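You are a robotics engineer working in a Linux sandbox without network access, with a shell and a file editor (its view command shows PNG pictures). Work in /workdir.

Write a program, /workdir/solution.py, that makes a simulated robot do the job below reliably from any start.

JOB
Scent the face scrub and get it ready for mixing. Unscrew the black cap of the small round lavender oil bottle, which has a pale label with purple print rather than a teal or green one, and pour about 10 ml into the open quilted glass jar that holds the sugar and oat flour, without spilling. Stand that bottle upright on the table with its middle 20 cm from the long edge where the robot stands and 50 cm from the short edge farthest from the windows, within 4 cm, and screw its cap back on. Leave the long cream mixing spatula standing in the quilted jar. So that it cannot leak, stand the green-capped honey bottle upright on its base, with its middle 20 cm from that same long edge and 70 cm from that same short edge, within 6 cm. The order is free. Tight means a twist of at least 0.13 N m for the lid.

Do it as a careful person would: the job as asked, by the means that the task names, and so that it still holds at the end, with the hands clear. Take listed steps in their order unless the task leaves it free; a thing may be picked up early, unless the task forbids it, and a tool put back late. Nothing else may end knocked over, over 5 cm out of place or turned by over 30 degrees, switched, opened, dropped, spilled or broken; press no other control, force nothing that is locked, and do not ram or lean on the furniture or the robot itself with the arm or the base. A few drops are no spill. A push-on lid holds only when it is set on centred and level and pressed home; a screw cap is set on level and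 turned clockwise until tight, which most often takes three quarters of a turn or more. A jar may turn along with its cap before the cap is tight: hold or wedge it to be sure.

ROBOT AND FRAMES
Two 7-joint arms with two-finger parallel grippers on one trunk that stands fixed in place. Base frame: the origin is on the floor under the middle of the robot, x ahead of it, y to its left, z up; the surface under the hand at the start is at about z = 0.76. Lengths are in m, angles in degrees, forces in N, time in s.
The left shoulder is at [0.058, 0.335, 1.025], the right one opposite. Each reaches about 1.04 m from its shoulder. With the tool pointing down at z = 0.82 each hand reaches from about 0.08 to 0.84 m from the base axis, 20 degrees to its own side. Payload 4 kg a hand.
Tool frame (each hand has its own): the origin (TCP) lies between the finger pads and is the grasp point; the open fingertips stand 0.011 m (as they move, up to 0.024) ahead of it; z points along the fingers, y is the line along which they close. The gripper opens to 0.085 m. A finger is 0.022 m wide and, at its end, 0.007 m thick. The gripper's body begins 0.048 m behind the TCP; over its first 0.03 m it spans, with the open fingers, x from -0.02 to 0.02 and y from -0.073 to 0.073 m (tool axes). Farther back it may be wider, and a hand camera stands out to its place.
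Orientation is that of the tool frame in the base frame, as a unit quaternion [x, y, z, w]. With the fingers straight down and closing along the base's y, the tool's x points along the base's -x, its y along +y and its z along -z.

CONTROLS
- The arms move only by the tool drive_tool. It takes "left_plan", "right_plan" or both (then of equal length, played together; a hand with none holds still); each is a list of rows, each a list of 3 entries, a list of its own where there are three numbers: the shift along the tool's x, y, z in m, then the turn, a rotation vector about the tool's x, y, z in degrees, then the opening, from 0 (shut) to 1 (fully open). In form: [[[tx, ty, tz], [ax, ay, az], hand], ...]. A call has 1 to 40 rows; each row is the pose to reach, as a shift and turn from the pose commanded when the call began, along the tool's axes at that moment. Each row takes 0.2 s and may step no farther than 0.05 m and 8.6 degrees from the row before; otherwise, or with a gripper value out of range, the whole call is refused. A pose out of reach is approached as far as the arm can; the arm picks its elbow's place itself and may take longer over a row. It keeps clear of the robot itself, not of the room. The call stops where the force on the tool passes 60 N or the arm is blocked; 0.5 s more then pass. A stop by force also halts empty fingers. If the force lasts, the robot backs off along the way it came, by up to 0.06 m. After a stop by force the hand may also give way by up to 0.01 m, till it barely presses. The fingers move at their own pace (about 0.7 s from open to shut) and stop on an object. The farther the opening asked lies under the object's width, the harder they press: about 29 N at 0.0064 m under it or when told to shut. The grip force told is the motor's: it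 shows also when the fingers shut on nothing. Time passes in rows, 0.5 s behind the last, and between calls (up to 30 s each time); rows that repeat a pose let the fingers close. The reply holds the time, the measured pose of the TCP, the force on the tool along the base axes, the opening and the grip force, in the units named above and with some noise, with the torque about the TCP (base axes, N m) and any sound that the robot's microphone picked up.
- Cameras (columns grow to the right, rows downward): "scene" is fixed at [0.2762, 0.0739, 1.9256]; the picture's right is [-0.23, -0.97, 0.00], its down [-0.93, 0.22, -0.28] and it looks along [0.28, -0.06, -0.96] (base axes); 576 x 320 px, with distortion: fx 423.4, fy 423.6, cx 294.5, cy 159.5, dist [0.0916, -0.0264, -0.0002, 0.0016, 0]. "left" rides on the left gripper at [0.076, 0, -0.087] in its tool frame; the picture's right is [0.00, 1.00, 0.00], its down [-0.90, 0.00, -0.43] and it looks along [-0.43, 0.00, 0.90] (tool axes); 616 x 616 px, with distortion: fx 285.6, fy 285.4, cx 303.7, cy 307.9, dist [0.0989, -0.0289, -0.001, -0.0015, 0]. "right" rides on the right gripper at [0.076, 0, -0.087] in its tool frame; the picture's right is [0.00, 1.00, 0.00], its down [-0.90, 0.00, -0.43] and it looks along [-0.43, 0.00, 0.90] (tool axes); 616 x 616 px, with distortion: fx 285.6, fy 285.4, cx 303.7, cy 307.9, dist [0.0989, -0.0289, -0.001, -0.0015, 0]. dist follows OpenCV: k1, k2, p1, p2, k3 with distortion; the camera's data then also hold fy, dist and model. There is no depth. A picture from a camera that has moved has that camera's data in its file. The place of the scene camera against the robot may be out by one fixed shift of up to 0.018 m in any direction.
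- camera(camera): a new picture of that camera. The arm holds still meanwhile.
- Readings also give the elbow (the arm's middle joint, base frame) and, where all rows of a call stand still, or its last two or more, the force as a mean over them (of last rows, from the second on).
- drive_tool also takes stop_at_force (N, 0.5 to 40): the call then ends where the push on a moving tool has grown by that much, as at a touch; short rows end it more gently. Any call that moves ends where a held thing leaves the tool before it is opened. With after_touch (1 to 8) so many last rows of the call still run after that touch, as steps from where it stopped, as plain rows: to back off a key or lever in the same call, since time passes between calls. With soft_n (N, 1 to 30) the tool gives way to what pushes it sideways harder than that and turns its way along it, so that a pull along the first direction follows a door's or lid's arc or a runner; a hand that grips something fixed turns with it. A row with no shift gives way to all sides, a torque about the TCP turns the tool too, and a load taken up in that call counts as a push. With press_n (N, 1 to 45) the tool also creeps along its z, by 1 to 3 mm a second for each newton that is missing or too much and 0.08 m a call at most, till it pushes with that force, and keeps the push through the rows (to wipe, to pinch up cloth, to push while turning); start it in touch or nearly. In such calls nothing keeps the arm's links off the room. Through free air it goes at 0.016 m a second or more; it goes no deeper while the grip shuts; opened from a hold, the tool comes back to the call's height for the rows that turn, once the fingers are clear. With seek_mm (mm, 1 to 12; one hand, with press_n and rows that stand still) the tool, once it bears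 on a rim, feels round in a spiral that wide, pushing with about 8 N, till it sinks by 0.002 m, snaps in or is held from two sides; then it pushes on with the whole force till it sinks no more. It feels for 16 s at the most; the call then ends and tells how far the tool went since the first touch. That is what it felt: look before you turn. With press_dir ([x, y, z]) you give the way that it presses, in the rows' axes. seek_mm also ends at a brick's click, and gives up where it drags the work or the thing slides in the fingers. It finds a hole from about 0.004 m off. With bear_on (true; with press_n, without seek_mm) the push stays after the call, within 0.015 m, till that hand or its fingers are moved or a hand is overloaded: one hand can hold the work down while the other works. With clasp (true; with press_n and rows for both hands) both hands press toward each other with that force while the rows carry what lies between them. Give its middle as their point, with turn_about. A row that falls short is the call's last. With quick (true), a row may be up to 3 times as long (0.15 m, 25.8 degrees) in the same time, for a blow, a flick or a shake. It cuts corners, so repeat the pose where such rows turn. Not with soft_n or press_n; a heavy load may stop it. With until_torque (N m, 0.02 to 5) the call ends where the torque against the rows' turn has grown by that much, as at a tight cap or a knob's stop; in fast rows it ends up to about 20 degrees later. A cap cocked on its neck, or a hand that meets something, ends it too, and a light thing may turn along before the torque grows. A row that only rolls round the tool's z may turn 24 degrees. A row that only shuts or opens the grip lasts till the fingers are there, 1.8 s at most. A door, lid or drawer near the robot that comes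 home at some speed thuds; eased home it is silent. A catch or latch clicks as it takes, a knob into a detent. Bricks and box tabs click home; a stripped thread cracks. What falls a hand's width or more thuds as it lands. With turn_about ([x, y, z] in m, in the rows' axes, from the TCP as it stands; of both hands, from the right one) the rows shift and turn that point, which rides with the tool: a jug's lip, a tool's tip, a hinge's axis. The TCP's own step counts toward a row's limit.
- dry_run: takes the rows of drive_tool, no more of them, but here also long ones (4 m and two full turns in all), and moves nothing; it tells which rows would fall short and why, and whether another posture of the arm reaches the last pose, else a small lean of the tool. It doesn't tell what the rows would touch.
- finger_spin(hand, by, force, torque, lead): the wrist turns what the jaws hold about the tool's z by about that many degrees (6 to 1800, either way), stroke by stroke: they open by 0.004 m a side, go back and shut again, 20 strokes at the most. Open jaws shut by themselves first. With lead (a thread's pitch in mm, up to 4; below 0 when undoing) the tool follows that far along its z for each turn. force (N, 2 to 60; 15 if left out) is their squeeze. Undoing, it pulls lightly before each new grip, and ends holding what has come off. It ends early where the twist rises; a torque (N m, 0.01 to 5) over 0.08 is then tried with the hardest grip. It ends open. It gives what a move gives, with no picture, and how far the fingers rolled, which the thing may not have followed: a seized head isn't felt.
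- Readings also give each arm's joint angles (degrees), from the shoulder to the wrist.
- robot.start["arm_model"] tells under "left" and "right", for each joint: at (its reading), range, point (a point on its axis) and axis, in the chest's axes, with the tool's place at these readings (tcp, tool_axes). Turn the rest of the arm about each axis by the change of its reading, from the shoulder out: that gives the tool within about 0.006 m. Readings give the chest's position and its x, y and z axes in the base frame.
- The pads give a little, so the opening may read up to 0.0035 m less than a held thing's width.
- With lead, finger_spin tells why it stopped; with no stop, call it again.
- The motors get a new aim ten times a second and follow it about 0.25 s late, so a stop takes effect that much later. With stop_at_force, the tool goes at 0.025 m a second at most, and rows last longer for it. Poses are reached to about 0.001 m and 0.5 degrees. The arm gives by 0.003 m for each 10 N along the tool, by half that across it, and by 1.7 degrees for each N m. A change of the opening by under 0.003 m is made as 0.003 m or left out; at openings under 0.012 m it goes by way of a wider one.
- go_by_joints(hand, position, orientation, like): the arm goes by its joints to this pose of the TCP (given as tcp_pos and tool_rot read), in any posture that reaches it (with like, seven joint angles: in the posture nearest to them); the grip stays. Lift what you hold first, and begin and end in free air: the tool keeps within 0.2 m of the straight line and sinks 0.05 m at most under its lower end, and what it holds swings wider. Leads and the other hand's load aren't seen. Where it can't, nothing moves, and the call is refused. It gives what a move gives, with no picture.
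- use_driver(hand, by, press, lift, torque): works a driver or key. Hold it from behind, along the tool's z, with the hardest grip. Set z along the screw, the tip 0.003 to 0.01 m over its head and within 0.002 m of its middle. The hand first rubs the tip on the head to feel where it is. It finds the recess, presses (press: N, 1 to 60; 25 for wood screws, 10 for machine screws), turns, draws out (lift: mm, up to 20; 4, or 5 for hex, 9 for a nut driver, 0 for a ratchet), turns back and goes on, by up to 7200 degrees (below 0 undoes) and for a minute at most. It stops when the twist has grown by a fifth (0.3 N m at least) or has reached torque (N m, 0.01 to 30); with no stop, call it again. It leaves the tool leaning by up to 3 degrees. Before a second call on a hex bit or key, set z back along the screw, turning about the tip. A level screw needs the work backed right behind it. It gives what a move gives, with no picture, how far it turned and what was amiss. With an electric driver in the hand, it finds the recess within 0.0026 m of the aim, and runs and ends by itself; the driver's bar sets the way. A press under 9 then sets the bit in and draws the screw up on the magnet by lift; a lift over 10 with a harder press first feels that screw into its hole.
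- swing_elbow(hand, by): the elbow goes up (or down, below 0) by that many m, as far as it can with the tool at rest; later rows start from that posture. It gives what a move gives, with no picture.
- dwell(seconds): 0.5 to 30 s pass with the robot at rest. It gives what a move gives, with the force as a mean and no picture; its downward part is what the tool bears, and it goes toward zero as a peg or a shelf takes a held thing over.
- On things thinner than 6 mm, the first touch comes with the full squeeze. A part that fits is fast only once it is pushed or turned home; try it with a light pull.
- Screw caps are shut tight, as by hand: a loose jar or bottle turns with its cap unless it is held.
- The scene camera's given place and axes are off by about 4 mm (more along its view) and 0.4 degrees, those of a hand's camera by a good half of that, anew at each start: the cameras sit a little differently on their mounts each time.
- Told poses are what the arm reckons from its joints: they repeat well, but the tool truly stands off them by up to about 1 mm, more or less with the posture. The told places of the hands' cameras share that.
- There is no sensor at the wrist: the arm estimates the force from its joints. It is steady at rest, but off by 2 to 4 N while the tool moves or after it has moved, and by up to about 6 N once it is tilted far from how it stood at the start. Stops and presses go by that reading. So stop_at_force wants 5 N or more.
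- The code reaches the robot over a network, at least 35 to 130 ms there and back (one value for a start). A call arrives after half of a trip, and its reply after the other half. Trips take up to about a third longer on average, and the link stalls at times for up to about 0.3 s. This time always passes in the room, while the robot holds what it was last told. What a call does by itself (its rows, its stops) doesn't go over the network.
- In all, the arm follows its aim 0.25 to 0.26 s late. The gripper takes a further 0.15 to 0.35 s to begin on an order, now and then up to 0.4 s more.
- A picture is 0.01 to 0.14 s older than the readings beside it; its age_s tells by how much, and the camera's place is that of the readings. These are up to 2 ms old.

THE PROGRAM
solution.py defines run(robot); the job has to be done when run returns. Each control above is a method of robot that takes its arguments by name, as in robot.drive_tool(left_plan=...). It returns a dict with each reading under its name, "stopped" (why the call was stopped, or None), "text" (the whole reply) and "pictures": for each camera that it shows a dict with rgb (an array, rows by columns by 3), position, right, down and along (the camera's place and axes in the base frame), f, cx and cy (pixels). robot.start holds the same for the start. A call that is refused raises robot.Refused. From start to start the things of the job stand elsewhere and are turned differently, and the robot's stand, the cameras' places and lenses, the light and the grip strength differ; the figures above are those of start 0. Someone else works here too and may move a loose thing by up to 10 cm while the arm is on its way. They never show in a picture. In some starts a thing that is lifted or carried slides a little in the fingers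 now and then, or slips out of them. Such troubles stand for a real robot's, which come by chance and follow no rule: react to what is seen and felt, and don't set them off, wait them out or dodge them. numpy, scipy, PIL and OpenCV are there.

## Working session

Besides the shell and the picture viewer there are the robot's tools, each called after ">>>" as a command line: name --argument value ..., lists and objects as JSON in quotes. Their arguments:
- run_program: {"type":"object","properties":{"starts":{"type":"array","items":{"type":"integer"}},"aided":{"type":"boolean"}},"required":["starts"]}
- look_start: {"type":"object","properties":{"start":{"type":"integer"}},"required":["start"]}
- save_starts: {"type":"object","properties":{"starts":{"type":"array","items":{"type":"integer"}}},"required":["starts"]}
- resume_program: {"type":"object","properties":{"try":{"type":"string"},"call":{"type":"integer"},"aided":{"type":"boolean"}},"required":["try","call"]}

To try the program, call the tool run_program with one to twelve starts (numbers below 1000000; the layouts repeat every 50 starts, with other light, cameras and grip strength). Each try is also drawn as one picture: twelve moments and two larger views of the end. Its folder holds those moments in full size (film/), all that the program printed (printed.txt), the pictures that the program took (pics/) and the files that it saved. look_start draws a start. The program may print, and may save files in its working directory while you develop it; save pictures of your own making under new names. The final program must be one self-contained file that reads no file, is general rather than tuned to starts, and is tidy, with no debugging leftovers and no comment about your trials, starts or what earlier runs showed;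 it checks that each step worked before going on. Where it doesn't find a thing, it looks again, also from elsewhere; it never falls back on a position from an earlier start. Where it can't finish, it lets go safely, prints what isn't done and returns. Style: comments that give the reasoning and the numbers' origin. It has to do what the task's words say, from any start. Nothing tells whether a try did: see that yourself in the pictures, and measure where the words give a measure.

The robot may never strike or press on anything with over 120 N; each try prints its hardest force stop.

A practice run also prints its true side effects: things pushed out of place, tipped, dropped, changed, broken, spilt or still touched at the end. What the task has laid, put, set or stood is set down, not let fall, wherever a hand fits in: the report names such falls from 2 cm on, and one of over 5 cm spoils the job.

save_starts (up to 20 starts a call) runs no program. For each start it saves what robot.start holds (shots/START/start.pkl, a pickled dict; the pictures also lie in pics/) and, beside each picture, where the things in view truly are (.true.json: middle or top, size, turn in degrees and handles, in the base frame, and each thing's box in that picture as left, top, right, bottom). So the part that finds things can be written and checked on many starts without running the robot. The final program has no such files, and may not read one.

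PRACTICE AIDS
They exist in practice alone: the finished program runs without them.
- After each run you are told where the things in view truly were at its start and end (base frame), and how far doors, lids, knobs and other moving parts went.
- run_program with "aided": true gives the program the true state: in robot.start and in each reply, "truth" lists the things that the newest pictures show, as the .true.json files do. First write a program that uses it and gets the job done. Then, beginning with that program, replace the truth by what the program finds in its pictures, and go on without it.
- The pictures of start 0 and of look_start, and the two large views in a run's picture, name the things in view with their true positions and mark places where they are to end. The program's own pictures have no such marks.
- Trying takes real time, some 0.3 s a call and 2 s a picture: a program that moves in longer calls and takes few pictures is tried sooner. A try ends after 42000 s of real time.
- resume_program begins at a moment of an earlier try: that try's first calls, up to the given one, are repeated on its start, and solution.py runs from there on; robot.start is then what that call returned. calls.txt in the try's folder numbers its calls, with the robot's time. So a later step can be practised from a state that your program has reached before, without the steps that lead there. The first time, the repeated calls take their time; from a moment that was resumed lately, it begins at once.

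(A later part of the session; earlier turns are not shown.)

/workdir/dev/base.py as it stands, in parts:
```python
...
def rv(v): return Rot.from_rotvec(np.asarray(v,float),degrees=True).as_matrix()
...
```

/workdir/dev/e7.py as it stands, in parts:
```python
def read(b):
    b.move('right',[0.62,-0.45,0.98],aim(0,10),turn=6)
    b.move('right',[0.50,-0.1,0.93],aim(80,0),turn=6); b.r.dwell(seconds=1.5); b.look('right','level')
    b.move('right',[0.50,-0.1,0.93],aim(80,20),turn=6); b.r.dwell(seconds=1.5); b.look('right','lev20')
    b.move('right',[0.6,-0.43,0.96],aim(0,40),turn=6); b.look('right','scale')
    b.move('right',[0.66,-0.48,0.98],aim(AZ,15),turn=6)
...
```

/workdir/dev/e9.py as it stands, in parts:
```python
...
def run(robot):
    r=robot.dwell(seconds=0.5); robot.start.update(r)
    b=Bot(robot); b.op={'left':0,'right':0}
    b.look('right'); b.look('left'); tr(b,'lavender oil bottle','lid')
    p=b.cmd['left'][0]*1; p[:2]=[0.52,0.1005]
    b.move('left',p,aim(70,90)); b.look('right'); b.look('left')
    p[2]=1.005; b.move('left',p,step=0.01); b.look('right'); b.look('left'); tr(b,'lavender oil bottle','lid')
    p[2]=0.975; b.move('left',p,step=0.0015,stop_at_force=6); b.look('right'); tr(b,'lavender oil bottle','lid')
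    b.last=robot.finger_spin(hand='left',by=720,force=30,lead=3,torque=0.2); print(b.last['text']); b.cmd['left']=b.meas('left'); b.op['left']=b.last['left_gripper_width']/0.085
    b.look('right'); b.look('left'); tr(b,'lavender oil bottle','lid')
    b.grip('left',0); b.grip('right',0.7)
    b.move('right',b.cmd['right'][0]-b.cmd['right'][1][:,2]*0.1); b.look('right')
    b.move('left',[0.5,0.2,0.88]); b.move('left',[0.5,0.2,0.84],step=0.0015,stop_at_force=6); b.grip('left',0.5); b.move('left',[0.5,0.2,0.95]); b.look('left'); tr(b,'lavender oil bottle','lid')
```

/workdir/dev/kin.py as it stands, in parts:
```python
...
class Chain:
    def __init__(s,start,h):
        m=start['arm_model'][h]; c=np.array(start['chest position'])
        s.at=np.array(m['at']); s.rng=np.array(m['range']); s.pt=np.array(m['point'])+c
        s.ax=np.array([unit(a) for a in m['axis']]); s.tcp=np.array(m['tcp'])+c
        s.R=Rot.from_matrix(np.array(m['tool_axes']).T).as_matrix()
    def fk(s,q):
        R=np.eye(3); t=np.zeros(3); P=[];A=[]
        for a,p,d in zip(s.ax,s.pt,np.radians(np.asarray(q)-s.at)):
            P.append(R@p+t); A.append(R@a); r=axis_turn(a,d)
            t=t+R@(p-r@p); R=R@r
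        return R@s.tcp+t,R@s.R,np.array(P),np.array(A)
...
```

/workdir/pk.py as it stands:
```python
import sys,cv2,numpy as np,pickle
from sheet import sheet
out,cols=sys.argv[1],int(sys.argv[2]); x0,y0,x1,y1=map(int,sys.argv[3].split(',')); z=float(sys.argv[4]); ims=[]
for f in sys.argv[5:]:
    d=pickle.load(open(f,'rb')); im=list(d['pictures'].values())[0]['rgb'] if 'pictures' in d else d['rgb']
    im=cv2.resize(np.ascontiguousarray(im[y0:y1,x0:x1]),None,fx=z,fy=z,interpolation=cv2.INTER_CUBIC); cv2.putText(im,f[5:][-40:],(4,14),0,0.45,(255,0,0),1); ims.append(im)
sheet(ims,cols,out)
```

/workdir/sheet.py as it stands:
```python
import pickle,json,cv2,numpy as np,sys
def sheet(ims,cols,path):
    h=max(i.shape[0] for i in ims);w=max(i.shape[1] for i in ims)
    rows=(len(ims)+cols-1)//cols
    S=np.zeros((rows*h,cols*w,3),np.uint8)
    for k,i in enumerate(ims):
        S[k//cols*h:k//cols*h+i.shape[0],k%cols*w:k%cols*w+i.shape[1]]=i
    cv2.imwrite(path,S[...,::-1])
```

```bash
cd /workdir; python - <<'E'
import pickle,numpy as np,json,glob
np.set_printoptions(precision=4,suppress=True,linewidth=200)
s=pickle.load(open('shots/0/start.pkl','rb'))
print(s['arm_model']['right'])
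for n in range(40):
    s=pickle.load(open(f'shots/{n}/start.pkl','rb'))
    T={}
    for c in('scene','left','right'):
        for t in json.load(open(f'shots/{n}/pics/000_{c}.true.json'))['things']: T.setdefault(t['name'],t)
    L=np.array(T['lavender oil bottle']['centre'][:2]) if 'lavender oil bottle' in T else np.array(T['honey bottle']['centre'][:2])+[0.019,0.274]
    o=L-[0.785,0.265]
    J=np.array(T['quilted glass jar']['centre'][:2]) if 'quilted glass jar' in T else np.full(2,np.nan); S=T.get('mixing spatula',{'centre':[np.nan]*2,'yaw':0})
    print(n,o.round(3),'jar',J,'dH %.2f dL %.2f'%(np.linalg.norm(J-o-[0.55,-0.05]),np.linalg.norm(J-o-[0.55,0.15])),'sp',S['centre'][:2],S['yaw'],'dSJ %.2f dSH %.2f'%(np.linalg.norm(J-S['centre'][:2]),np.linalg.norm(S['centre'][:2]-o-[0.55,-0.05])),'|',np.array(s['left_tcp_pos']).round(2),np.array(s['right_tcp_pos']).round(2),np.round(s['left_joint angles'][6]),np.round(s['right_joint angles'][6]),np.array(s['left_tool_rot']).round(1))
E
```

```text
{'at': [1.13, 16.15, -33.96, 72.07, 8.94, 94.32, 146.69], 'range': [[-175.0, 175.0], [-126.0, 126.0], [-175.0, 175.0], [2.0, 145.0], [-175.0, 175.0], [-117.0, 117.0], [-175.0, 175.0]], 'point': [[0.06, -0.33, -0.1284], [0.0601, -0.3354, 0.0], [0.1188, -0.3406, 0.2021], [0.1738, -0.3342, 0.4051], [0.3439, -0.2148, 0.422], [0.432, -0.1566, 0.4301], [0.432, -0.1563, 0.2626]], 'axis': [[0.0, 0.0, 1.0], [-0.0197, 0.9998, 0.0], [-0.2782, -0.0055, -0.9605], [-0.5528, 0.8187, 0.1554], [-0.833, -0.548, -0.0761], [-0.5496, 0.8354, 0.0004], [-0.0005, -0.0008, 1.0]], 'slides': [False, False, False, False, False, False, False], 'tcp': [0.4321, -0.1562, 0.1206], 'tool_axes': [[-1.0, -0.0005, -0.0005], [-0.0005, 1.0, 0.0008], [0.0005, 0.0008, -1.0]]}
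0 [0. 0.] jar [ 0.611 -0.207] dH 0.17 dL 0.36 sp [0.607, -0.317] -173.0 dSJ 0.11 dSH 0.27 | [0.31 0.58 1.17] [ 0.43 -0.16  1.15] -132.0 147.0 [0. 1. 0. 0.]
1 [0.  0.1] jar [0.94  0.091] dH 0.39 dL 0.42 sp [0.58, -0.157] 87.0 dSJ 0.44 dSH 0.21 | [0.42 0.35 1.12] [ 0.45 -0.08  1.07] -162.0 142.0 [0. 1. 0. 0.]
2 [-0.05  0.05] jar [ 0.872 -0.099] dH 0.38 dL 0.48 sp [0.585, -0.169] 95.0 dSJ 0.30 dSH 0.19 | [0.28 0.6  1.13] [ 0.45 -0.1   1.07] -129.0 142.0 [0. 1. 0. 0.]
3 [-0.05  0.05] jar [ 0.918 -0.058] dH 0.42 dL 0.49 sp [0.482, -0.22] 73.0 dSJ 0.47 dSH 0.22 | [0.39 0.25 1.14] [ 0.44 -0.14  1.07] 164.0 143.0 [ 0.  1. -0.  0.]
4 [-0.05  0.05] jar [ 0.895 -0.016] dH 0.40 dL 0.45 sp [0.53, -0.178] 110.0 dSJ 0.40 dSH 0.18 | [0.38 0.27 1.18] [ 0.37 -0.08  1.18] 143.0 141.0 [0. 1. 0. 0.]
5 [0.  0.1] jar [ 0.944 -0.022] dH 0.40 dL 0.48 sp [0.638, -0.091] -103.0 dSJ 0.31 dSH 0.17 | [0.26 0.61 1.12] [ 0.37 -0.06  1.15] -125.0 139.0 [0. 1. 0. 0.]
6 [-0.05  0.05] jar [ 0.858 -0.116] dH 0.38 dL 0.48 sp [0.581, -0.247] 107.0 dSJ 0.31 dSH 0.26 | [0.28 0.6  1.13] [ 0.43 -0.16  1.14] -130.0 145.0 [-0.  1.  0.  0.]
7 [-0.1  0. ] jar [ 0.834 -0.019] dH 0.39 dL 0.42 sp [0.508, -0.346] -127.0 dSJ 0.46 dSH 0.30 | [0.41 0.22 1.11] [ 0.36 -0.11  1.15] 147.0 144.0 [0. 1. 0. 0.]
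8 [0.  0.1] jar [0.982 0.108] dH 0.44 dL 0.45 sp [0.539, -0.36] -39.0 dSJ 0.64 dSH 0.41 | [0.26 0.61 1.18] [ 0.37 -0.07  1.16] -123.0 140.0 [ 0.  1. -0.  0.]
9 [-0.05  0.05] jar [ 0.519 -0.153] dH 0.15 dL 0.35 sp [0.548, -0.311] -70.0 dSJ 0.16 dSH 0.31 | [0.42 0.19 1.14] [ 0.36 -0.1   1.16] 152.0 141.0 [0. 1. 0. 0.]
10 [-0.05  0.  ] jar [ 0.652 -0.312] dH 0.30 dL 0.49 sp [0.507, -0.216] -36.0 dSJ 0.17 dSH 0.17 | [0.43 0.17 1.12] [ 0.35 -0.14  1.16] 151.0 146.0 [0. 1. 0. 0.]
11 [-0.05  0.  ] jar [ 0.846 -0.165] dH 0.36 dL 0.47 sp [0.826, -0.334] 79.0 dSJ 0.17 dSH 0.43 | [0.4  0.23 1.13] [ 0.43 -0.17  1.13] 150.0 148.0 [0. 1. 0. 0.]
12 [-0.1   0.05] jar [ 0.866 -0.188] dH 0.46 dL 0.57 sp [0.497, -0.247] -173.0 dSJ 0.37 dSH 0.25 | [0.42 0.19 1.13] [ 0.44 -0.14  1.13] 155.0 146.0 [0. 1. 0. 0.]
13 [-0.05  0.1 ] jar [0.921 0.077] dH 0.42 dL 0.46 sp [0.468, -0.261] 119.0 dSJ 0.57 dSH 0.31 | [0.43 0.33 1.1 ] [ 0.37 -0.09  1.15] -163.0 141.0 [-0.  1. -0.  0.]
14 [-0.05  0.05] jar [ 0.872 -0.101] dH 0.39 dL 0.48 sp [0.592, -0.297] -105.0 dSJ 0.34 dSH 0.31 | [0.46 0.28 1.09] [ 0.36 -0.12  1.16] 170.0 144.0 [0. 1. 0. 0.]
15 [-0.05  0.1 ] jar [0.907 0.101] dH 0.41 dL 0.43 sp [0.575, -0.056] 97.0 dSJ 0.37 dSH 0.13 | [0.36 0.28 1.14] [ 0.38 -0.02  1.11] -156.0 136.0 [0. 1. 0. 0.]
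16 [-0.05  0.  ] jar [ 0.711 -0.099] dH 0.22 dL 0.33 sp [0.548, -0.294] 161.0 dSJ 0.25 dSH 0.25 | [0.3  0.59 1.18] [ 0.36 -0.11  1.17] -130.0 143.0 [0. 1. 0. 0.]
17 [-0.1  0.1] jar [0.829 0.083] dH 0.38 dL 0.41 sp [0.84, -0.133] -134.0 dSJ 0.22 dSH 0.43 | [0.46 0.29 1.1 ] [ 0.37 -0.07  1.16] 147.0 140.0 [0. 1. 0. 0.]
18 [-0.05  0.1 ] jar [ 0.892 -0.084] dH 0.41 dL 0.51 sp [0.511, -0.294] -95.0 dSJ 0.44 dSH 0.34 | [0.4  0.22 1.14] [ 0.37 -0.08  1.14] 138.0 140.0 [0. 1. 0. 0.]
19 [-0.05  0.05] jar [ 0.863 -0.178] dH 0.40 dL 0.52 sp [0.494, -0.097] -43.0 dSJ 0.38 dSH 0.10 | [0.28 0.6  1.14] [ 0.35 -0.14  1.16] -129.0 144.0 [0. 1. 0. 0.]
20 [-0.05  0.05] jar [0.944 0.003] dH 0.44 dL 0.49 sp [0.505, -0.234] -180.0 dSJ 0.50 dSH 0.23 | [0.38 0.26 1.17] [ 0.43 -0.15  1.12] 145.0 146.0 [0. 1. 0. 0.]
21 [0.   0.05] jar [ 0.611 -0.127] dH 0.14 dL 0.33 sp [0.632, -0.277] -83.0 dSJ 0.15 dSH 0.29 | [0.38 0.26 1.16] [ 0.43 -0.17  1.11] 149.0 146.0 [0. 1. 0. 0.]
22 [-0.1   0.05] jar [ 0.796 -0.082] dH 0.36 dL 0.45 sp [0.488, -0.125] 135.0 dSJ 0.31 dSH 0.13 | [0.44 0.32 1.11] [ 0.37 -0.07  1.18] -154.0 140.0 [0. 1. 0. 0.]
23 [-0.05  0.1 ] jar [ 0.541 -0.094] dH 0.15 dL 0.35 sp [0.465, -0.276] 1.0 dSJ 0.20 dSH 0.33 | [0.27 0.61 1.19] [ 0.45 -0.09  1.11] -123.0 143.0 [0. 1. 0. 0.]
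24 [0.  0.1] jar [ 0.75  -0.214] dH 0.33 dL 0.51 sp [0.471, -0.209] 124.0 dSJ 0.28 dSH 0.27 | [0.28 0.6  1.12] [ 0.44 -0.15  1.11] -128.0 145.0 [-0.  1. -0.  0.]
25 [0.   0.05] jar [ 0.944 -0.059] dH 0.40 dL 0.47 sp [0.693, -0.246] -25.0 dSJ 0.31 dSH 0.28 | [0.28 0.6  1.11] [ 0.45 -0.09  1.07] -130.0 141.0 [0. 1. 0. 0.]
26 [-0.1  0. ] jar [0.836 0.025] dH 0.39 dL 0.41 sp [0.503, -0.297] -99.0 dSJ 0.46 dSH 0.25 | [0.29 0.6  1.18] [ 0.43 -0.17  1.15] -127.0 149.0 [0. 1. 0. 0.]
27 [-0.05  0.  ] jar [ 0.859 -0.151] dH 0.37 dL 0.47 sp [0.484, -0.178] -102.0 dSJ 0.38 dSH 0.13 | [0.4  0.22 1.12] [ 0.34 -0.15  1.16] 155.0 146.0 [ 0.  1. -0.  0.]
28 [-0.05  0.1 ] jar [0.889 0.041] dH 0.39 dL 0.44 sp [0.46, -0.16] 124.0 dSJ 0.47 dSH 0.21 | [0.37 0.27 1.18] [ 0.37 -0.05  1.11] 146.0 137.0 [-0.  1. -0.  0.]
29 [-0.05  0.05] jar [0.872 0.089] dH 0.38 dL 0.39 sp [0.609, -0.242] 180.0 dSJ 0.42 dSH 0.27 | [0.27 0.61 1.19] [ 0.37 -0.08  1.17] -126.0 140.0 [0. 1. 0. 0.]
30 [-0.1   0.05] jar [ 0.852 -0.12 ] dH 0.42 dL 0.51 sp [0.511, -0.182] 66.0 dSJ 0.35 dSH 0.19 | [0.34 0.17 1.2 ] [ 0.37 -0.06  1.19] 150.0 140.0 [0. 1. 0. 0.]
31 [-0.05  0.05] jar [ 0.711 -0.049] dH 0.22 dL 0.33 sp [0.563, -0.161] 73.0 dSJ 0.19 dSH 0.17 | [0.37 0.28 1.19] [ 0.37 -0.09  1.17] 171.0 142.0 [0. 1. 0. 0.]
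32 [-0.05  0.05] jar [ 0.711 -0.049] dH 0.22 dL 0.33 sp [0.535, -0.191] 42.0 dSJ 0.23 dSH 0.19 | [0.41 0.2  1.14] [ 0.36 -0.12  1.15] 156.0 145.0 [ 0.  1.  0. -0.]
33 [0.  0.1] jar [0.93  0.081] dH 0.38 dL 0.42 sp [0.7, -0.192] 166.0 dSJ 0.36 dSH 0.28 | [0.25 0.62 1.16] [ 0.45 -0.07  1.1 ] -124.0 141.0 [-0.  1. -0. -0.]
34 [-0.1   0.05] jar [ 0.798 -0.108] dH 0.36 dL 0.46 sp [0.632, -0.273] -178.0 dSJ 0.23 dSH 0.33 | [0.39 0.24 1.15] [ 0.36 -0.11  1.16] 165.0 142.0 [0. 1. 0. 0.]
35 [-0.05  0.05] jar [ 0.912 -0.121] dH 0.43 dL 0.52 sp [0.568, -0.124] 99.0 dSJ 0.34 dSH 0.14 | [0.28 0.6  1.1 ] [ 0.45 -0.11  1.11] -129.0 143.0 [0. 1. 0. 0.]
36 [0.   0.05] jar [ 0.775 -0.266] dH 0.35 dL 0.52 sp [0.931, -0.192] -27.0 dSJ 0.17 dSH 0.43 | [0.39 0.24 1.13] [ 0.43 -0.17  1.14] 161.0 148.0 [0. 1. 0. 0.]
37 [-0.05  0.05] jar [ 0.848 -0.2  ] dH 0.40 dL 0.53 sp [0.567, -0.255] 92.0 dSJ 0.29 dSH 0.26 | [0.39 0.24 1.16] [ 0.44 -0.13  1.11] 154.0 143.0 [0. 1. 0. 0.]
38 [-0.05  0.05] jar [ 0.952 -0.01 ] dH 0.45 dL 0.50 sp [0.512, -0.311] 81.0 dSJ 0.53 dSH 0.31 | [0.39 0.24 1.18] [ 0.36 -0.12  1.19] 155.0 145.0 [0. 1. 0. 0.]
39 [-0.05  0.  ] jar [ 0.87  -0.104] dH 0.37 dL 0.45 sp [0.543, -0.332] -89.0 dSJ 0.40 dSH 0.29 | [0.4  0.23 1.18] [ 0.42 -0.19  1.14] 162.0 151.0 [ 0.  1.  0. -0.]
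```

```bash
cd /workdir; cat > dev/fitctl.py <<'E'
import re,glob,pickle,sys,time
exec(open('dev/base.py').read()); exec(open('dev/kin.py').read())
np.set_printoptions(precision=0,suppress=True,linewidth=200)
s=pickle.load(open('shots/2/start.pkl','rb')); K={h:Chain(s,h) for h in('left','right')}
pairs=[]
for f in sorted(glob.glob('runs/0*_start2/printed.txt')):
    last={}
    for l in open(f):
        m=re.match(r'(move|joints) (\w+) .* q (\[.*?\])',l)
        if m:
            q=np.array(eval(m[3]))
            if m[1]=='move' and m[2] in last and 40<np.abs(q-last[m[2]]).max()<170 and '011' not in f and '010' not in f: pairs.append((m[2],last[m[2]],q,f[5:8]))
            last[m[2]]=q
def track(k,q,p1,R1,gain,lam):
    p0,R0,_,_=k.fk(q); w=Rot.from_matrix(R1@R0.T).as_rotvec(degrees=True)
    n=int(max(1,np.linalg.norm(p1-p0)/0.02,np.linalg.norm(w)/4)); q=q.copy()
    for t in np.r_[np.linspace(0,1,n+1)[1:],1,1]:
        p=p0+(p1-p0)*t; R=rv(w*t)@R0
        c,C,P,A=k.fk(q)
        e=np.r_[p-c,0.3*Rot.from_matrix(R@C.T).as_rotvec()]
        J=np.r_[np.cross(A,c-P).T,0.3*A.T]
        Ji=J.T@np.linalg.inv(J@J.T+lam*np.eye(6))
        g=np.zeros(7); g[:3]=np.cross(A[:3],P[3]-P[:3])[:,2]*gain
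        q=np.clip(q+np.degrees(Ji@e+(np.eye(7)-Ji@J)@g),k.rng[:,0],k.rng[:,1])
    return q
for gain in(0,0.05,0.2):
    E=[]
    for h,a,b,f in pairs:
        p,R,_,_=K[h].fk(b); q=track(K[h],a,p,R,gain,1e-4); E.append(np.abs(q-b).max())
        if gain==0: print(f,h,a,b,q-b)
    print(gain,np.array(E))
E
python dev/fitctl.py
```

```text
004 left [  8.  -1.   3. 111.   2.  51.  -7.] [ 14.  22.  15. 134.   7. -26. -11.] [ 4.  0.  5.  0.  4. -0. -5.]
004 left [ 14.  22.  15. 134.   7. -26. -11.] [ 13.  59.  13. 143.  -3. -94. -12.] [ 0.  0.  1.  0.  0.  0. -0.]
004 left [ 13.  58.  14. 128.  -2. -79. -12.] [  1.  22.  -1. 106.  14.   7. -15.] [-0.  0. -1. -0.  2.  0. -2.]
004 left [ 35.  47.   9.  75.  10.  37. -37.] [ 15.  -2.   9. 111.   3.  51.  -8.] [ 0. -0.  0.  0.  0.  0. -0.]
004 right [-95. -20. -77. 109. -29.  58.  28.] [-122.  -44. -124.  113.  -69.   30.   41.] [-0.  0. -1.  0.  1. -1. -0.]
004 right [-109.  -34. -101.   98.  -42.   53.   18.] [-124.  -47. -123.  101. -120.   24.   90.] [-1.  1. -2.  0. -1. -1.  2.]
005 left [ 4. 12. -0. 93.  1. 65. -4.] [  3.  59.   7.  34.  -6.  86. -29.] [ 0. -0.  0.  0. -0.  0.  0.]
005 left [  2.  60.   7.  20.  -6. 100. -30.] [ 35.  31.  14.  78.  -7.  72. -91.] [-0. -0. -0. -0.  0. -0. -0.]
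006 left [14. 25. 17. 68. -7. 88.  2.] [-11.  60. -50.  92. -10. -19.  55.] [-0.  0. -0. -0. -1. -0.  1.]
007 right [-13.  28.   1.  78.  -4.  64.  16.] [-14.  59.  22.  52. -20.  72. -58.] [ 0.  0.  0.  0. -0.  0.  0.]
009 right [-16.  16. -25. 119. -17.   2.  27.] [ 19.  48.   5.  76. -11.  11.   8.] [  2.   0.   3.   0. -10.   0.   8.]
009 right [ 19.  55.   6.  62. -11.  18.   6.] [-29.  38. -10. 101.  -4.  -4.  13.] [-0.  0. -0. -0. -1. -0.  1.]
009 left [ 2. 12. -2. 93.  1. 65. -5.] [  3.  60.   7.  34.  -6.  87. -29.] [-1.  0. -2. -0.  2. -0. -1.]
009 left [  3.  59.   7.  31.  -6.  90. -29.] [ 36.  31.  16.  78.  -8.  72. -90.] [ 0.  0.  0.  0. -0.  0.  0.]
009 left [ 36.  31.  16.  78.  -8.  72. -90.] [  55.   35.   56.   69.  -28.   89. -175.] [ -5.  -3. -12.  -0.   7.  -2.   0.]
012 right [  8.  34.   9.  73. -21.  76. -80.] [ 12.  51.  -5.  30.   4. 114.   1.] [-0.  0. -0. -0.  0.  0. -0.]
012 right [ 12.  51.  -5.  30.   4. 114.   1.] [ 19.  37.   5. 110.   3. -41.  -5.] [-1. -0. -1. -0. -1.  0.  1.]
012 left [-10.  -7.  -4. 120.  -6.  37.  10.] [   0.   40.   15.  108. -108.   65.  143.] [-11.  -0. -15.  -0.   3.  -9.   3.]
012 right [ 18.  48.   4. 110.   2. -54.  -4.] [ -9.  -9.  -3. 112.  -5.  47.   8.] [-10.   0.  -8.  -0.  -3.   0.   3.]
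012 left [ 48.  69.  62.  48. -48.  72. -32.] [ 74.  44.  54. 106. -49.  39.  13.] [ 0.  0.  0.  0. -0.  0.  0.]
012 left [ 78.  40.  61. 102. -42.  47.   8.] [ 52.  57.  49.  64. -40.  95.   2.] [ 0.  0.  0.  0. -0.  0.  0.]
012 left [ 52.  56.  49.  64. -40.  96.   2.] [  6.  51. -22. 138.  21. -69.  20.] [  42.    2.   56.    2. -171.  158.  140.]
012 left [-13.  67. -42. 145.  18. -72.  48.] [-29.  95. -85. 145. -15. -69. 100.] [ 14. -35.  39.  -0.  30.   2. -55.]
013 left [ 45.  32.  32.  77. -17.  76. -83.] [21. 31. -9. 76.  5. 73. 37.] [ 5. -0.  9.  0. -5. -0.  4.]
0 [  5.   1.   2.   0.   1.   2.   0.   0.   1.   0.  10.   1.   2.   0.  12.   0.   1.  15.  10.   0.   0. 171.  55.   9.]
0.05 [  5.   0.   2.   0.   3.   2.   0.   0.   0.   0.  10.   1.   2.   0.  13.   0.   2.  15.  10.   2.   1. 171.  56.   8.]
0.2 [  5.   1.   1.   0.   7.   2.   0.   1.   1.   2.  10.   1.   2.   1.  16.   0.   2.  15.  10.   7.   5. 172.  58.   6.]
```

```bash
cd /workdir; python pk.py v/a.png 2 270,0,616,280 2.6 runs/012_start2/look05_left.pkl runs/012_start2/look07_left.pkl; python pk.py v/b.png 2 0,0,616,400 1.5 runs/013_start2/look02_left.pkl runs/013_start2/look09_left.pkl; python -c "
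import cv2,numpy as np
a=cv2.imread('v/a.png');b=cv2.imread('v/b.png');w=min(a.shape[1],b.shape[1]);cv2.imwrite('v/a.png',np.r_[a[:,:w],b[:,:w]])"
```

```text
(no output)
```

View /workdir/v/a.png

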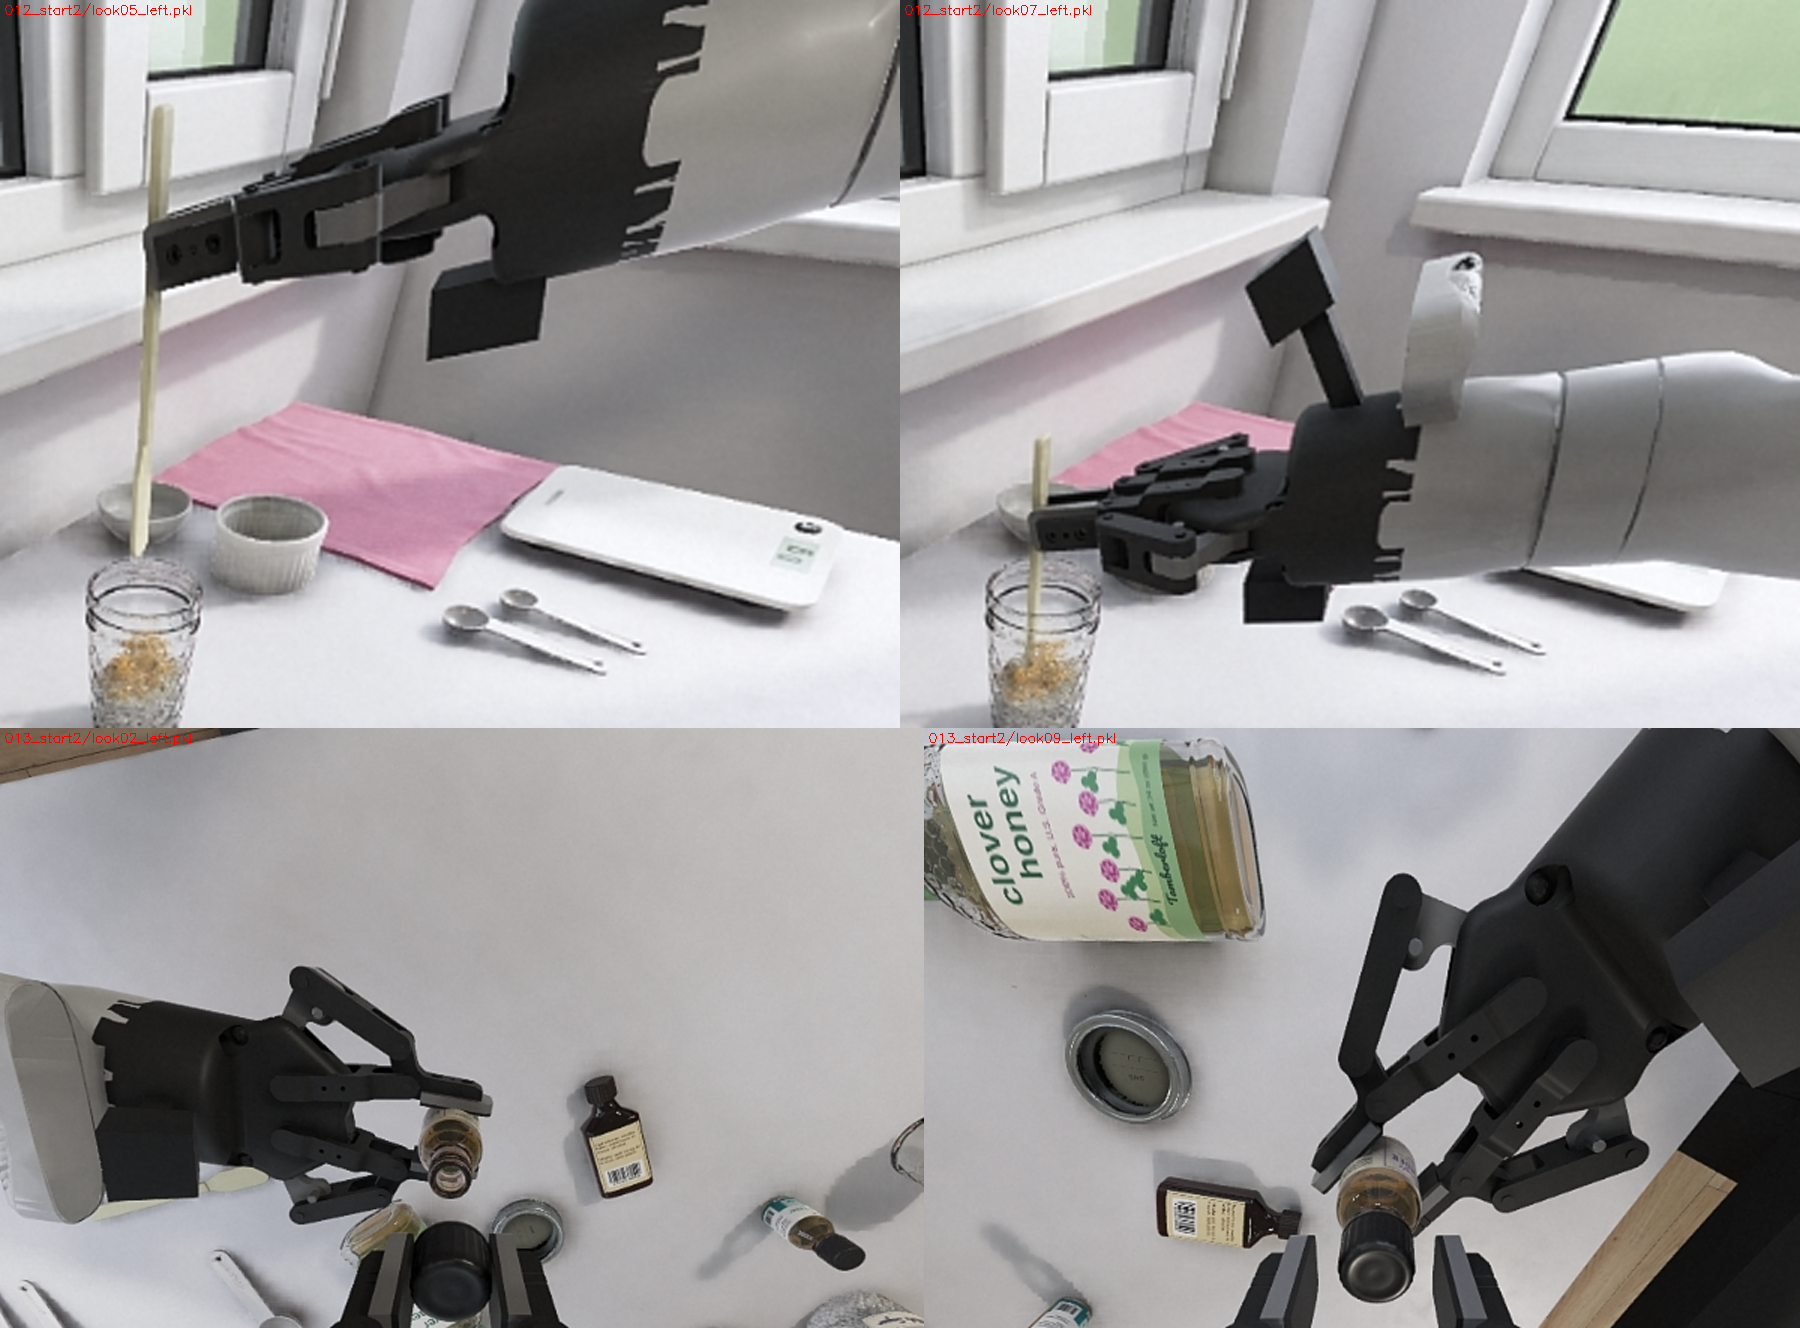

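```bash
cd /workdir; python - <<'E'
import pickle,numpy as np,cv2
from scipy.spatial.transform import Rotation as Rot
np.set_printoptions(precision=4,suppress=True)
def ray(f,u,v):
    d=pickle.load(open(f,'rb')); p=d['pictures']['left']
    K=np.array([[p['f'],0,p['cx']],[0,p['fy'],p['cy']],[0,0,1]])
    x,y=cv2.undistortPoints(np.array([[[u,v]]],float),K,np.array(p['dist'],float))[0,0]
    r=np.array(p['right'])*x+np.array(p['down'])*y+np.array(p['along'])
    R=Rot.from_quat(d['right_tool_rot']).as_matrix(); t=np.array(d['right_tcp_pos'])
    return R.T@(np.array(p['position'])-t),R.T@r/np.linalg.norm(r)
def tri(rs):
    A=sum(np.eye(3)-np.outer(d,d) for o,d in rs); b=sum((np.eye(3)-np.outer(d,d))@o for o,d in rs); return np.linalg.solve(A,b)
a='runs/012_start2/look05_left.pkl';b='runs/012_start2/look07_left.pkl'
print(tri([ray(a,434.6,138.5),ray(b,402.3,239.2)]),tri([ray(a,477.7,130.8),ray(b,432.3,238.8)]))
def ony(f,u,v,y):
    o,d=ray(f,u,v); return o+d*(y-o[1])/d[1]
for u,v in((1470,255),(1410,420),(1460,420),(1315,230),(1247,285),(1335,300),(1295,420),(1290,582),(1400,582),(1560,375),(1540,565),(1030,515),(1030,548)):
    print(u,v,[ony(b,270+(u-900)/2.6,v/2.6,y) for y in(0,-0.03)])
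E
```

```text
[-0.0525 -0.0158 -0.0824] [-0.0527 -0.0164 -0.1181]
1470 255 [array([ 0.0782,  0.    , -0.1548]), array([ 0.0836, -0.03  , -0.1545])]
1410 420 [array([ 0.0269,  0.    , -0.1432]), array([ 0.0365, -0.03  , -0.1437])]
1460 420 [array([ 0.0243,  0.    , -0.1602]), array([ 0.0341, -0.03  , -0.1594])]
1315 230 [array([ 0.0964,  0.    , -0.1045]), array([ 0.1003, -0.03  , -0.1082])]
1247 285 [array([ 0.0846,  0.    , -0.0808]), array([ 0.0895, -0.03  , -0.0864])]
1335 300 [array([ 0.0735,  0.    , -0.1128]), array([ 0.0792, -0.03  , -0.1158])]
1295 420 [array([ 0.0333,  0.    , -0.1004]), array([ 0.0424, -0.03  , -0.1044])]
1290 582 [array([-0.0401,  0.    , -0.1008]), array([-0.0251, -0.03  , -0.1048])]
1400 582 [array([-0.0427,  0.    , -0.1474]), array([-0.0276, -0.03  , -0.1477])]
1560 375 [array([ 0.0351,  0.    , -0.1888]), array([ 0.0439, -0.03  , -0.1857])]
1540 565 [array([-0.0382,  0.    , -0.1973]), array([-0.0234, -0.03  , -0.1935])]
1030 515 [array([0.0043, 0.    , 0.0305]), array([ 0.0156, -0.03  ,  0.0158])]
1030 548 [array([-0.0137,  0.    ,  0.0343]), array([-0.0009, -0.03  ,  0.0194])]
```

```bash
mkdir -p /workdir/src && cd /workdir/src && cat > a_head.py <<'E'
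"""Scent the face scrub, stand the spatula in it and stand the honey bottle up.

One hand holds the lavender bottle in the air while the other unscrews its cap and keeps
it. The oil is dosed by its level: the bottle is tipped to the angle at which it retains
10 ml less than it holds. Then come the spatula and the honey. Each thing is found with the
hands' cameras, looked at again just before it is touched, and checked after it is let go.

Lengths are in m, angles in degrees, places in the base frame. The sizes of the things and
of the hand were measured with the cameras and the fingers.
"""
import itertools

import cv2
import numpy as np
from scipy.spatial.transform import Rotation

UP = np.array([0.0, 0.0, 1.0])
TABLE = 0.76
CRUISE = 0.885              # 2 cm over the tallest of the bottles, jars and tubs within reach

# From the task: distances from the near long edge and from the short edge away from the
# windows, which is the one on the robot's left.
OIL_GOAL = (0.20, 0.50)
HONEY_GOAL = (0.20, 0.70)
DOSE = 10.0                 # ml

# Each long thing has a frame of its own whose x points up when the thing stands.
# The oil bottle's origin is the middle of its base.
OIL_RADIUS, MOUTH, LIP_RADIUS = 0.016, 0.080, 0.009
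CAP_RADIUS, CAP_FOOT, CAP_TOP = 0.012, 0.065, 0.083
JAR_RADIUS, JAR_HEIGHT = 0.033, 0.101
# The spatula's and the honey bottle's origins are their middles.
SPATULA_HALF, SPATULA_THICK = 0.0875, 0.005
HONEY_BASE, HONEY_TOP, HONEY_WIDE, HONEY_THICK = -0.089, 0.100, 0.076, 0.056


class Trouble(Exception):
    """A step did not work; the message tells what was seen or felt."""


# ---------------------------------------------------------------------------- geometry

def unit(vector):
    return np.asarray(vector, float) / np.linalg.norm(vector)


def heading(azimuth):
    return np.array([np.cos(np.radians(azimuth)), np.sin(np.radians(azimuth)), 0.0])


def azimuth_of(vector):
    return np.degrees(np.arctan2(vector[1], vector[0]))


def over(place, height):
    """The point at that height above the table, over a place."""
    return np.array([place[0], place[1], TABLE + height])


def apart(a, b):
    """The distance of two places as seen from above."""
    return np.hypot(a[0] - b[0], a[1] - b[1])


def turn(vector):
    return Rotation.from_rotvec(vector, degrees=True).as_matrix()


def turn_vector(matrix):
    return Rotation.from_matrix(matrix).as_rotvec(degrees=True)


def aim(azimuth, dip, roll=0.0):
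    """Axes whose z points to the azimuth and dips below the horizon, with x on its upper side.

    For a hand, x is the camera's side. A long thing stands at dip 0 and lies at dip 90.
    """
    cos, sin = np.cos(np.radians(dip)), np.sin(np.radians(dip))
    z = heading(azimuth) * cos - UP * sin
    x = heading(azimuth) * sin + UP * cos
    return np.c_[x, np.cross(z, x), z] @ turn([0, 0, roll])


def pitch(angle):
    """The turn about the line between the pads that makes a hand dip more by that angle."""
    return turn([0, -angle, 0])


class Pose:
    def __init__(self, place, axes):
        self.place, self.axes = np.asarray(place, float), axes

    def __mul__(self, other):
        return Pose(self.carry(other.place), self.axes @ other.axes)

    def inverse(self):
        return Pose(-self.place @ self.axes, self.axes.T)

    def carry(self, points):
        return np.asarray(points) @ self.axes.T + self.place

    def moved(self, shift):
        return Pose(self.place + shift, self.axes)

    def raised(self, height):
        return self.moved(UP * height)

    def backed(self, distance):
        return self.moved(-self.axes[:, 2] * distance)

    def gap_to(self, other):
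        return (np.linalg.norm(other.place - self.place),
                np.linalg.norm(turn_vector(other.axes @ self.axes.T)))


def in_steps(start, poses, step, swing):
    """The way from start through the poses, cut into steps no longer than step and swing."""
    way = []
    for pose in poses:
        shift, angle = pose.place - start.place, turn_vector(pose.axes @ start.axes.T)
        count = int(np.ceil(max(np.linalg.norm(shift) / step, np.linalg.norm(angle) / swing, 1)))
        shares = np.arange(1, count + 1) / count
        way += [Pose(start.place + shift * share, part @ start.axes)
                for share, part in zip(shares, turn(np.outer(shares, angle)))]
        start = pose
    return way


def rod(start, end, radius):
    """Balls (x, y, z, radius) that fill a rod."""
    count = 2 + int(np.linalg.norm(np.subtract(end, start)) / max(radius * 0.7, 0.008))
    return np.c_[np.linspace(start, end, count), np.full(count, radius)]


def carried(pose, balls):
    return np.c_[pose.carry(balls[:, :3]), balls[:, 3]]


def room_to_posts(balls, posts):
    """The least gap between balls and upright posts (x, y, radius, height of the top)."""
    if not len(posts):
        return np.inf
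    posts = np.asarray(posts)
    beside = np.linalg.norm(balls[:, None, :2] - posts[:, :2], axis=2) - posts[:, 2]
    above = balls[:, None, 2] - posts[:, 3]
    gap = np.where((beside > 0) & (above > 0), np.hypot(beside, above), np.maximum(beside, above))
    return (gap - balls[:, 3:]).min()


def lowest(balls):
    return (balls[:, 2] - balls[:, 3]).min()


# -------------------------------------------------------------------------------- arms

FULL_OPENING = 0.085


def fingertip(width):
    """How far the fingertips stand ahead of the TCP; they swing on links 0.057 m long."""
    return 0.024 - 0.057 + np.sqrt(0.057 ** 2 - (width / 2 - 0.005) ** 2)


def hand_balls(width):
    """The hand up to the wrist, in the tool frame, with the fingers that far apart."""
    half, tip = width / 2, fingertip(width)
    parts = [rod([0, 0, -0.068], [0, 0, -0.09], 0.024), rod([0, 0, -0.125], [0, 0, -0.2], 0.042),
             rod([0, 0, -0.22], [0, 0, -0.31], 0.048),
             rod([0.081, 0, -0.098], [0.04, 0, -0.115], 0.022),                  # camera
             rod([0.062, -0.03, -0.155], [0.062, 0.03, -0.155], 0.02),           # box behind it
             rod([-0.038, 0, -0.094], [-0.038, 0, -0.11], 0.02)]                 # box underneath
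    for x, y in itertools.product((-1, 1), repeat=2):
        knuckle = [x * 0.007, y * (half + 0.022), tip - 0.048]
        parts += [rod([x * 0.011, y * half, tip], [x * 0.011, y * (half + 0.007), tip], 0.0),
                  rod([x * 0.008, y * (half + 0.005), tip - 0.006],
                      [x * 0.008, y * (half + 0.011), tip - 0.035], 0.003),
                  rod(knuckle, [x * 0.007, y * (0.058 + half * 0.15), -0.078], 0.008)]
    return np.concatenate(parts)


class Arm:
    """One arm: its last readings, a model of its joints, and the calls that move it."""

    def __init__(self, robot, name):
        self.robot, self.name = robot, name
        self.side = 1 if name == 'left' else -1
        model, chest = robot.start['arm_model'][name], np.array(robot.start['chest position'])
        self.rest, self.limits = np.array(model['at']), np.array(model['range'])
        self.pivots = np.array(model['point']) + chest
        self.shafts = np.array([unit(axis) for axis in model['axis']])
        self.rest_pose = Pose(np.array(model['tcp']) + chest,
                              turn(turn_vector(np.array(model['tool_axes']).T)))
        self.shoulder = self.pivots[1]
        self.load = None        # balls in the tool frame that stand for what the hand holds
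        self.read(robot.start)
        self.opening = min(1.0, self.width / FULL_OPENING)

    def read(self, reply):
        self.pose = Pose(reply[self.name + '_tcp_pos'],
                         Rotation.from_quat(reply[self.name + '_tool_rot']).as_matrix())
        self.joints = np.array(reply[self.name + '_joint angles'], float)
        self.width = reply[self.name + '_gripper_width']
        return reply

    def bearing(self, place):
        """The azimuth of a place as seen from the shoulder."""
        return azimuth_of(np.asarray(place)[:2] - self.shoulder[:2])

    def balls(self):
        hand = hand_balls(self.width)
        return hand if self.load is None else np.r_[hand, self.load]

    def whole(self, joints):
        """Balls for the whole arm in a posture, in the base frame."""
        pose, pivots, _ = self.linkage(joints)
        return np.r_[carried(pose, self.balls()), rod(pivots[5], pivots[3], 0.05),
                     rod(pivots[3], pivots[1], 0.055)]

    def linkage(self, joints):
        """The tool's pose and each joint's place and axis in a posture."""
        turns = turn(self.shafts * (joints - self.rest)[:, None])
        axes, shift, pivots, shafts = np.eye(3), np.zeros(3), [], []
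        for pivot, shaft, joint_turn in zip(self.pivots, self.shafts, turns):
            pivots.append(axes @ pivot + shift)
            shafts.append(axes @ shaft)
            axes = axes @ joint_turn
            shift = pivots[-1] - axes @ pivot
        return Pose(shift, axes) * self.rest_pose, np.array(pivots), np.array(shafts)

    def toward(self, joints, goal, elbow_lift=0.0):
        """One step of least joint motion to the goal, as the robot's own controller takes it."""
        pose, pivots, shafts = self.linkage(joints)
        lever = 0.3             # the hand's length weighs turns against shifts
        error = np.r_[goal.place - pose.place,
                      lever * np.radians(turn_vector(goal.axes @ pose.axes.T))]
        jacobian = np.r_[np.cross(shafts, pose.place - pivots).T, lever * shafts.T]
        inverse = np.linalg.solve(jacobian @ jacobian.T + 1e-4 * np.eye(6), jacobian).T
        lift = np.r_[np.cross(shafts[:3], pivots[3] - pivots[:3])[:, 2] * elbow_lift, np.zeros(4)]
        change = np.degrees(lift + inverse @ (error - jacobian @ lift))
        return joints + change / max(1.0, np.abs(change).max() / 20), np.linalg.norm(error)

    def is_easy(self, joints):
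        """No joint is near its limit and the elbow is not quite straight."""
        return (joints[3] > 10 and (joints > self.limits[:, 0] + 4).all()
                and (joints < self.limits[:, 1] - 4).all())

    def may_reach(self, poses):
        """A quick test: the wrist, 0.31 m behind the TCP, lies within the elbow's range."""
        return all(0.26 < np.linalg.norm(pose.backed(0.3095).place - self.shoulder) < 0.731
                   for pose in poses)

    def posture_for(self, pose):
        """Joint angles for the pose with the elbow up and the forearm least twisted, or None."""
        for bend in (30.0, -40.0) if pose.axes[2, 2] < -0.6 else (-40.0, 30.0):
            joints = np.array([0, 20, 0, 100, 0, bend, 0.0])
            for count in range(60):
                joints, error = self.toward(joints, pose, 0.5 if count < 50 else 0.0)
            joints = (joints + 180) % 360 - 180
            if error < 0.001 and self.is_easy(joints):
                return joints
        return None

    def follow(self, joints, poses):
        """The postures the arm would pass through on that way, or None if it would stick."""
        postures = []
        for pose in in_steps(self.linkage(joints)[0], poses, 0.025, 5):
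            for _ in range(4):
                joints, error = self.toward(joints, pose)
                if error < 0.008:
                    break
            if error >= 0.008 or not self.is_easy(joints):
                return None
            postures.append(joints)
        return postures

    def drive(self, rows, **options):
        return self.read(self.robot.drive_tool(**{self.name + '_plan': rows}, **options))

    def move(self, *poses, step=0.04, swing=8.0, opening=None, touch=None):
        """Go through the poses, one step each 0.2 s. With touch, tell whether it was felt."""
        if opening is not None:
            self.opening = opening
        options = {'stop_at_force': touch} if touch else {}
        way = in_steps(self.pose, poses, step, swing)
        while way:
            part, way = way[:40], way[40:]
            rows = [self.pose.inverse() * pose for pose in part]
            stopped = self.drive([[row.place.tolist(), turn_vector(row.axes).tolist(), self.opening]
                                  for row in rows], **options)['stopped']
            if stopped and touch:
                return True
            distance, angle = self.pose.gap_to(part[-1])
            if stopped or distance > 0.015 or angle > 5:
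                raise Trouble(f'the {self.name} hand ended {distance:.3f} m and {angle:.0f} '
                              f'degrees off its aim ({stopped or "no stop was told"})')
            way = in_steps(self.pose, way[:1], 0.049, 8.5) + way[1:]
        return False

    def settle(self, pose):
        """Take out what a long move has left of an error."""
        distance, angle = self.pose.gap_to(pose)
        if distance > 0.001 or angle > 0.7:
            self.move(pose)

    def grip(self, opening):
        self.opening = opening
        self.drive([[[0, 0, 0], [0, 0, 0], opening]])
        if opening > 0:
            self.load = None

    def holds(self, least, most):
        return self.opening == 0 and least < self.width < most

    def go_by_joints(self, pose, joints):
        try:
            reply = self.robot.go_by_joints(
                hand=self.name, position=pose.place.tolist(), like=joints.tolist(),
                orientation=Rotation.from_matrix(pose.axes).as_quat().tolist())
        except self.robot.Refused as refusal:
            raise Trouble(f'the {self.name} arm would not change its posture: {refusal}')
        if self.read(reply)['stopped']:
            raise Trouble(reply['stopped'])
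E
python - <<'E'
import pickle,time
exec(open('/workdir/src/a_head.py').read())
np.set_printoptions(precision=3,suppress=True,linewidth=200)
class R: start=pickle.load(open('/workdir/shots/2/start.pkl','rb'))
for n in('left','right'):
    a=Arm(R,n); print(a.linkage(a.joints)[0].gap_to(a.pose), len(a.balls()))
    t=time.time(); q=a.posture_for(Pose([0.52,-0.1*a.side,0.9],aim(-70*a.side,0))); print(q,time.time()-t)
    t=time.time(); w=a.follow(q,[Pose([0.9,0,0.9],aim(a.bearing([0.9,0]),10)),Pose([0.9,0,0.9],aim(a.bearing([0.9,0]),10,80))]); print(len(w),w[-1],time.time()-t)
print(np.abs(aim(20,30)@pitch(15)-aim(20,45)).max())
E
```

```text
(np.float64(0.0007384031802856137), np.float64(0.012916604819187936)) 76
[ 21.577  63.235   0.407 115.834  48.605 -89.655  -0.94 ] 0.009285688400268555
32 [ 41.129  73.127  41.92   72.029   4.126 -39.069  36.862] 0.01027822494506836
(np.float64(0.0008234891408728932), np.float64(0.07366613881615591)) 76
[ 21.557  63.24    0.38  115.874  48.615 -89.678  -0.898] 0.009147882461547852
32 [  7.444  71.4   -28.943  70.19   -1.242 -38.304 -51.427] 0.01013493537902832
5.551115123125783e-17
```

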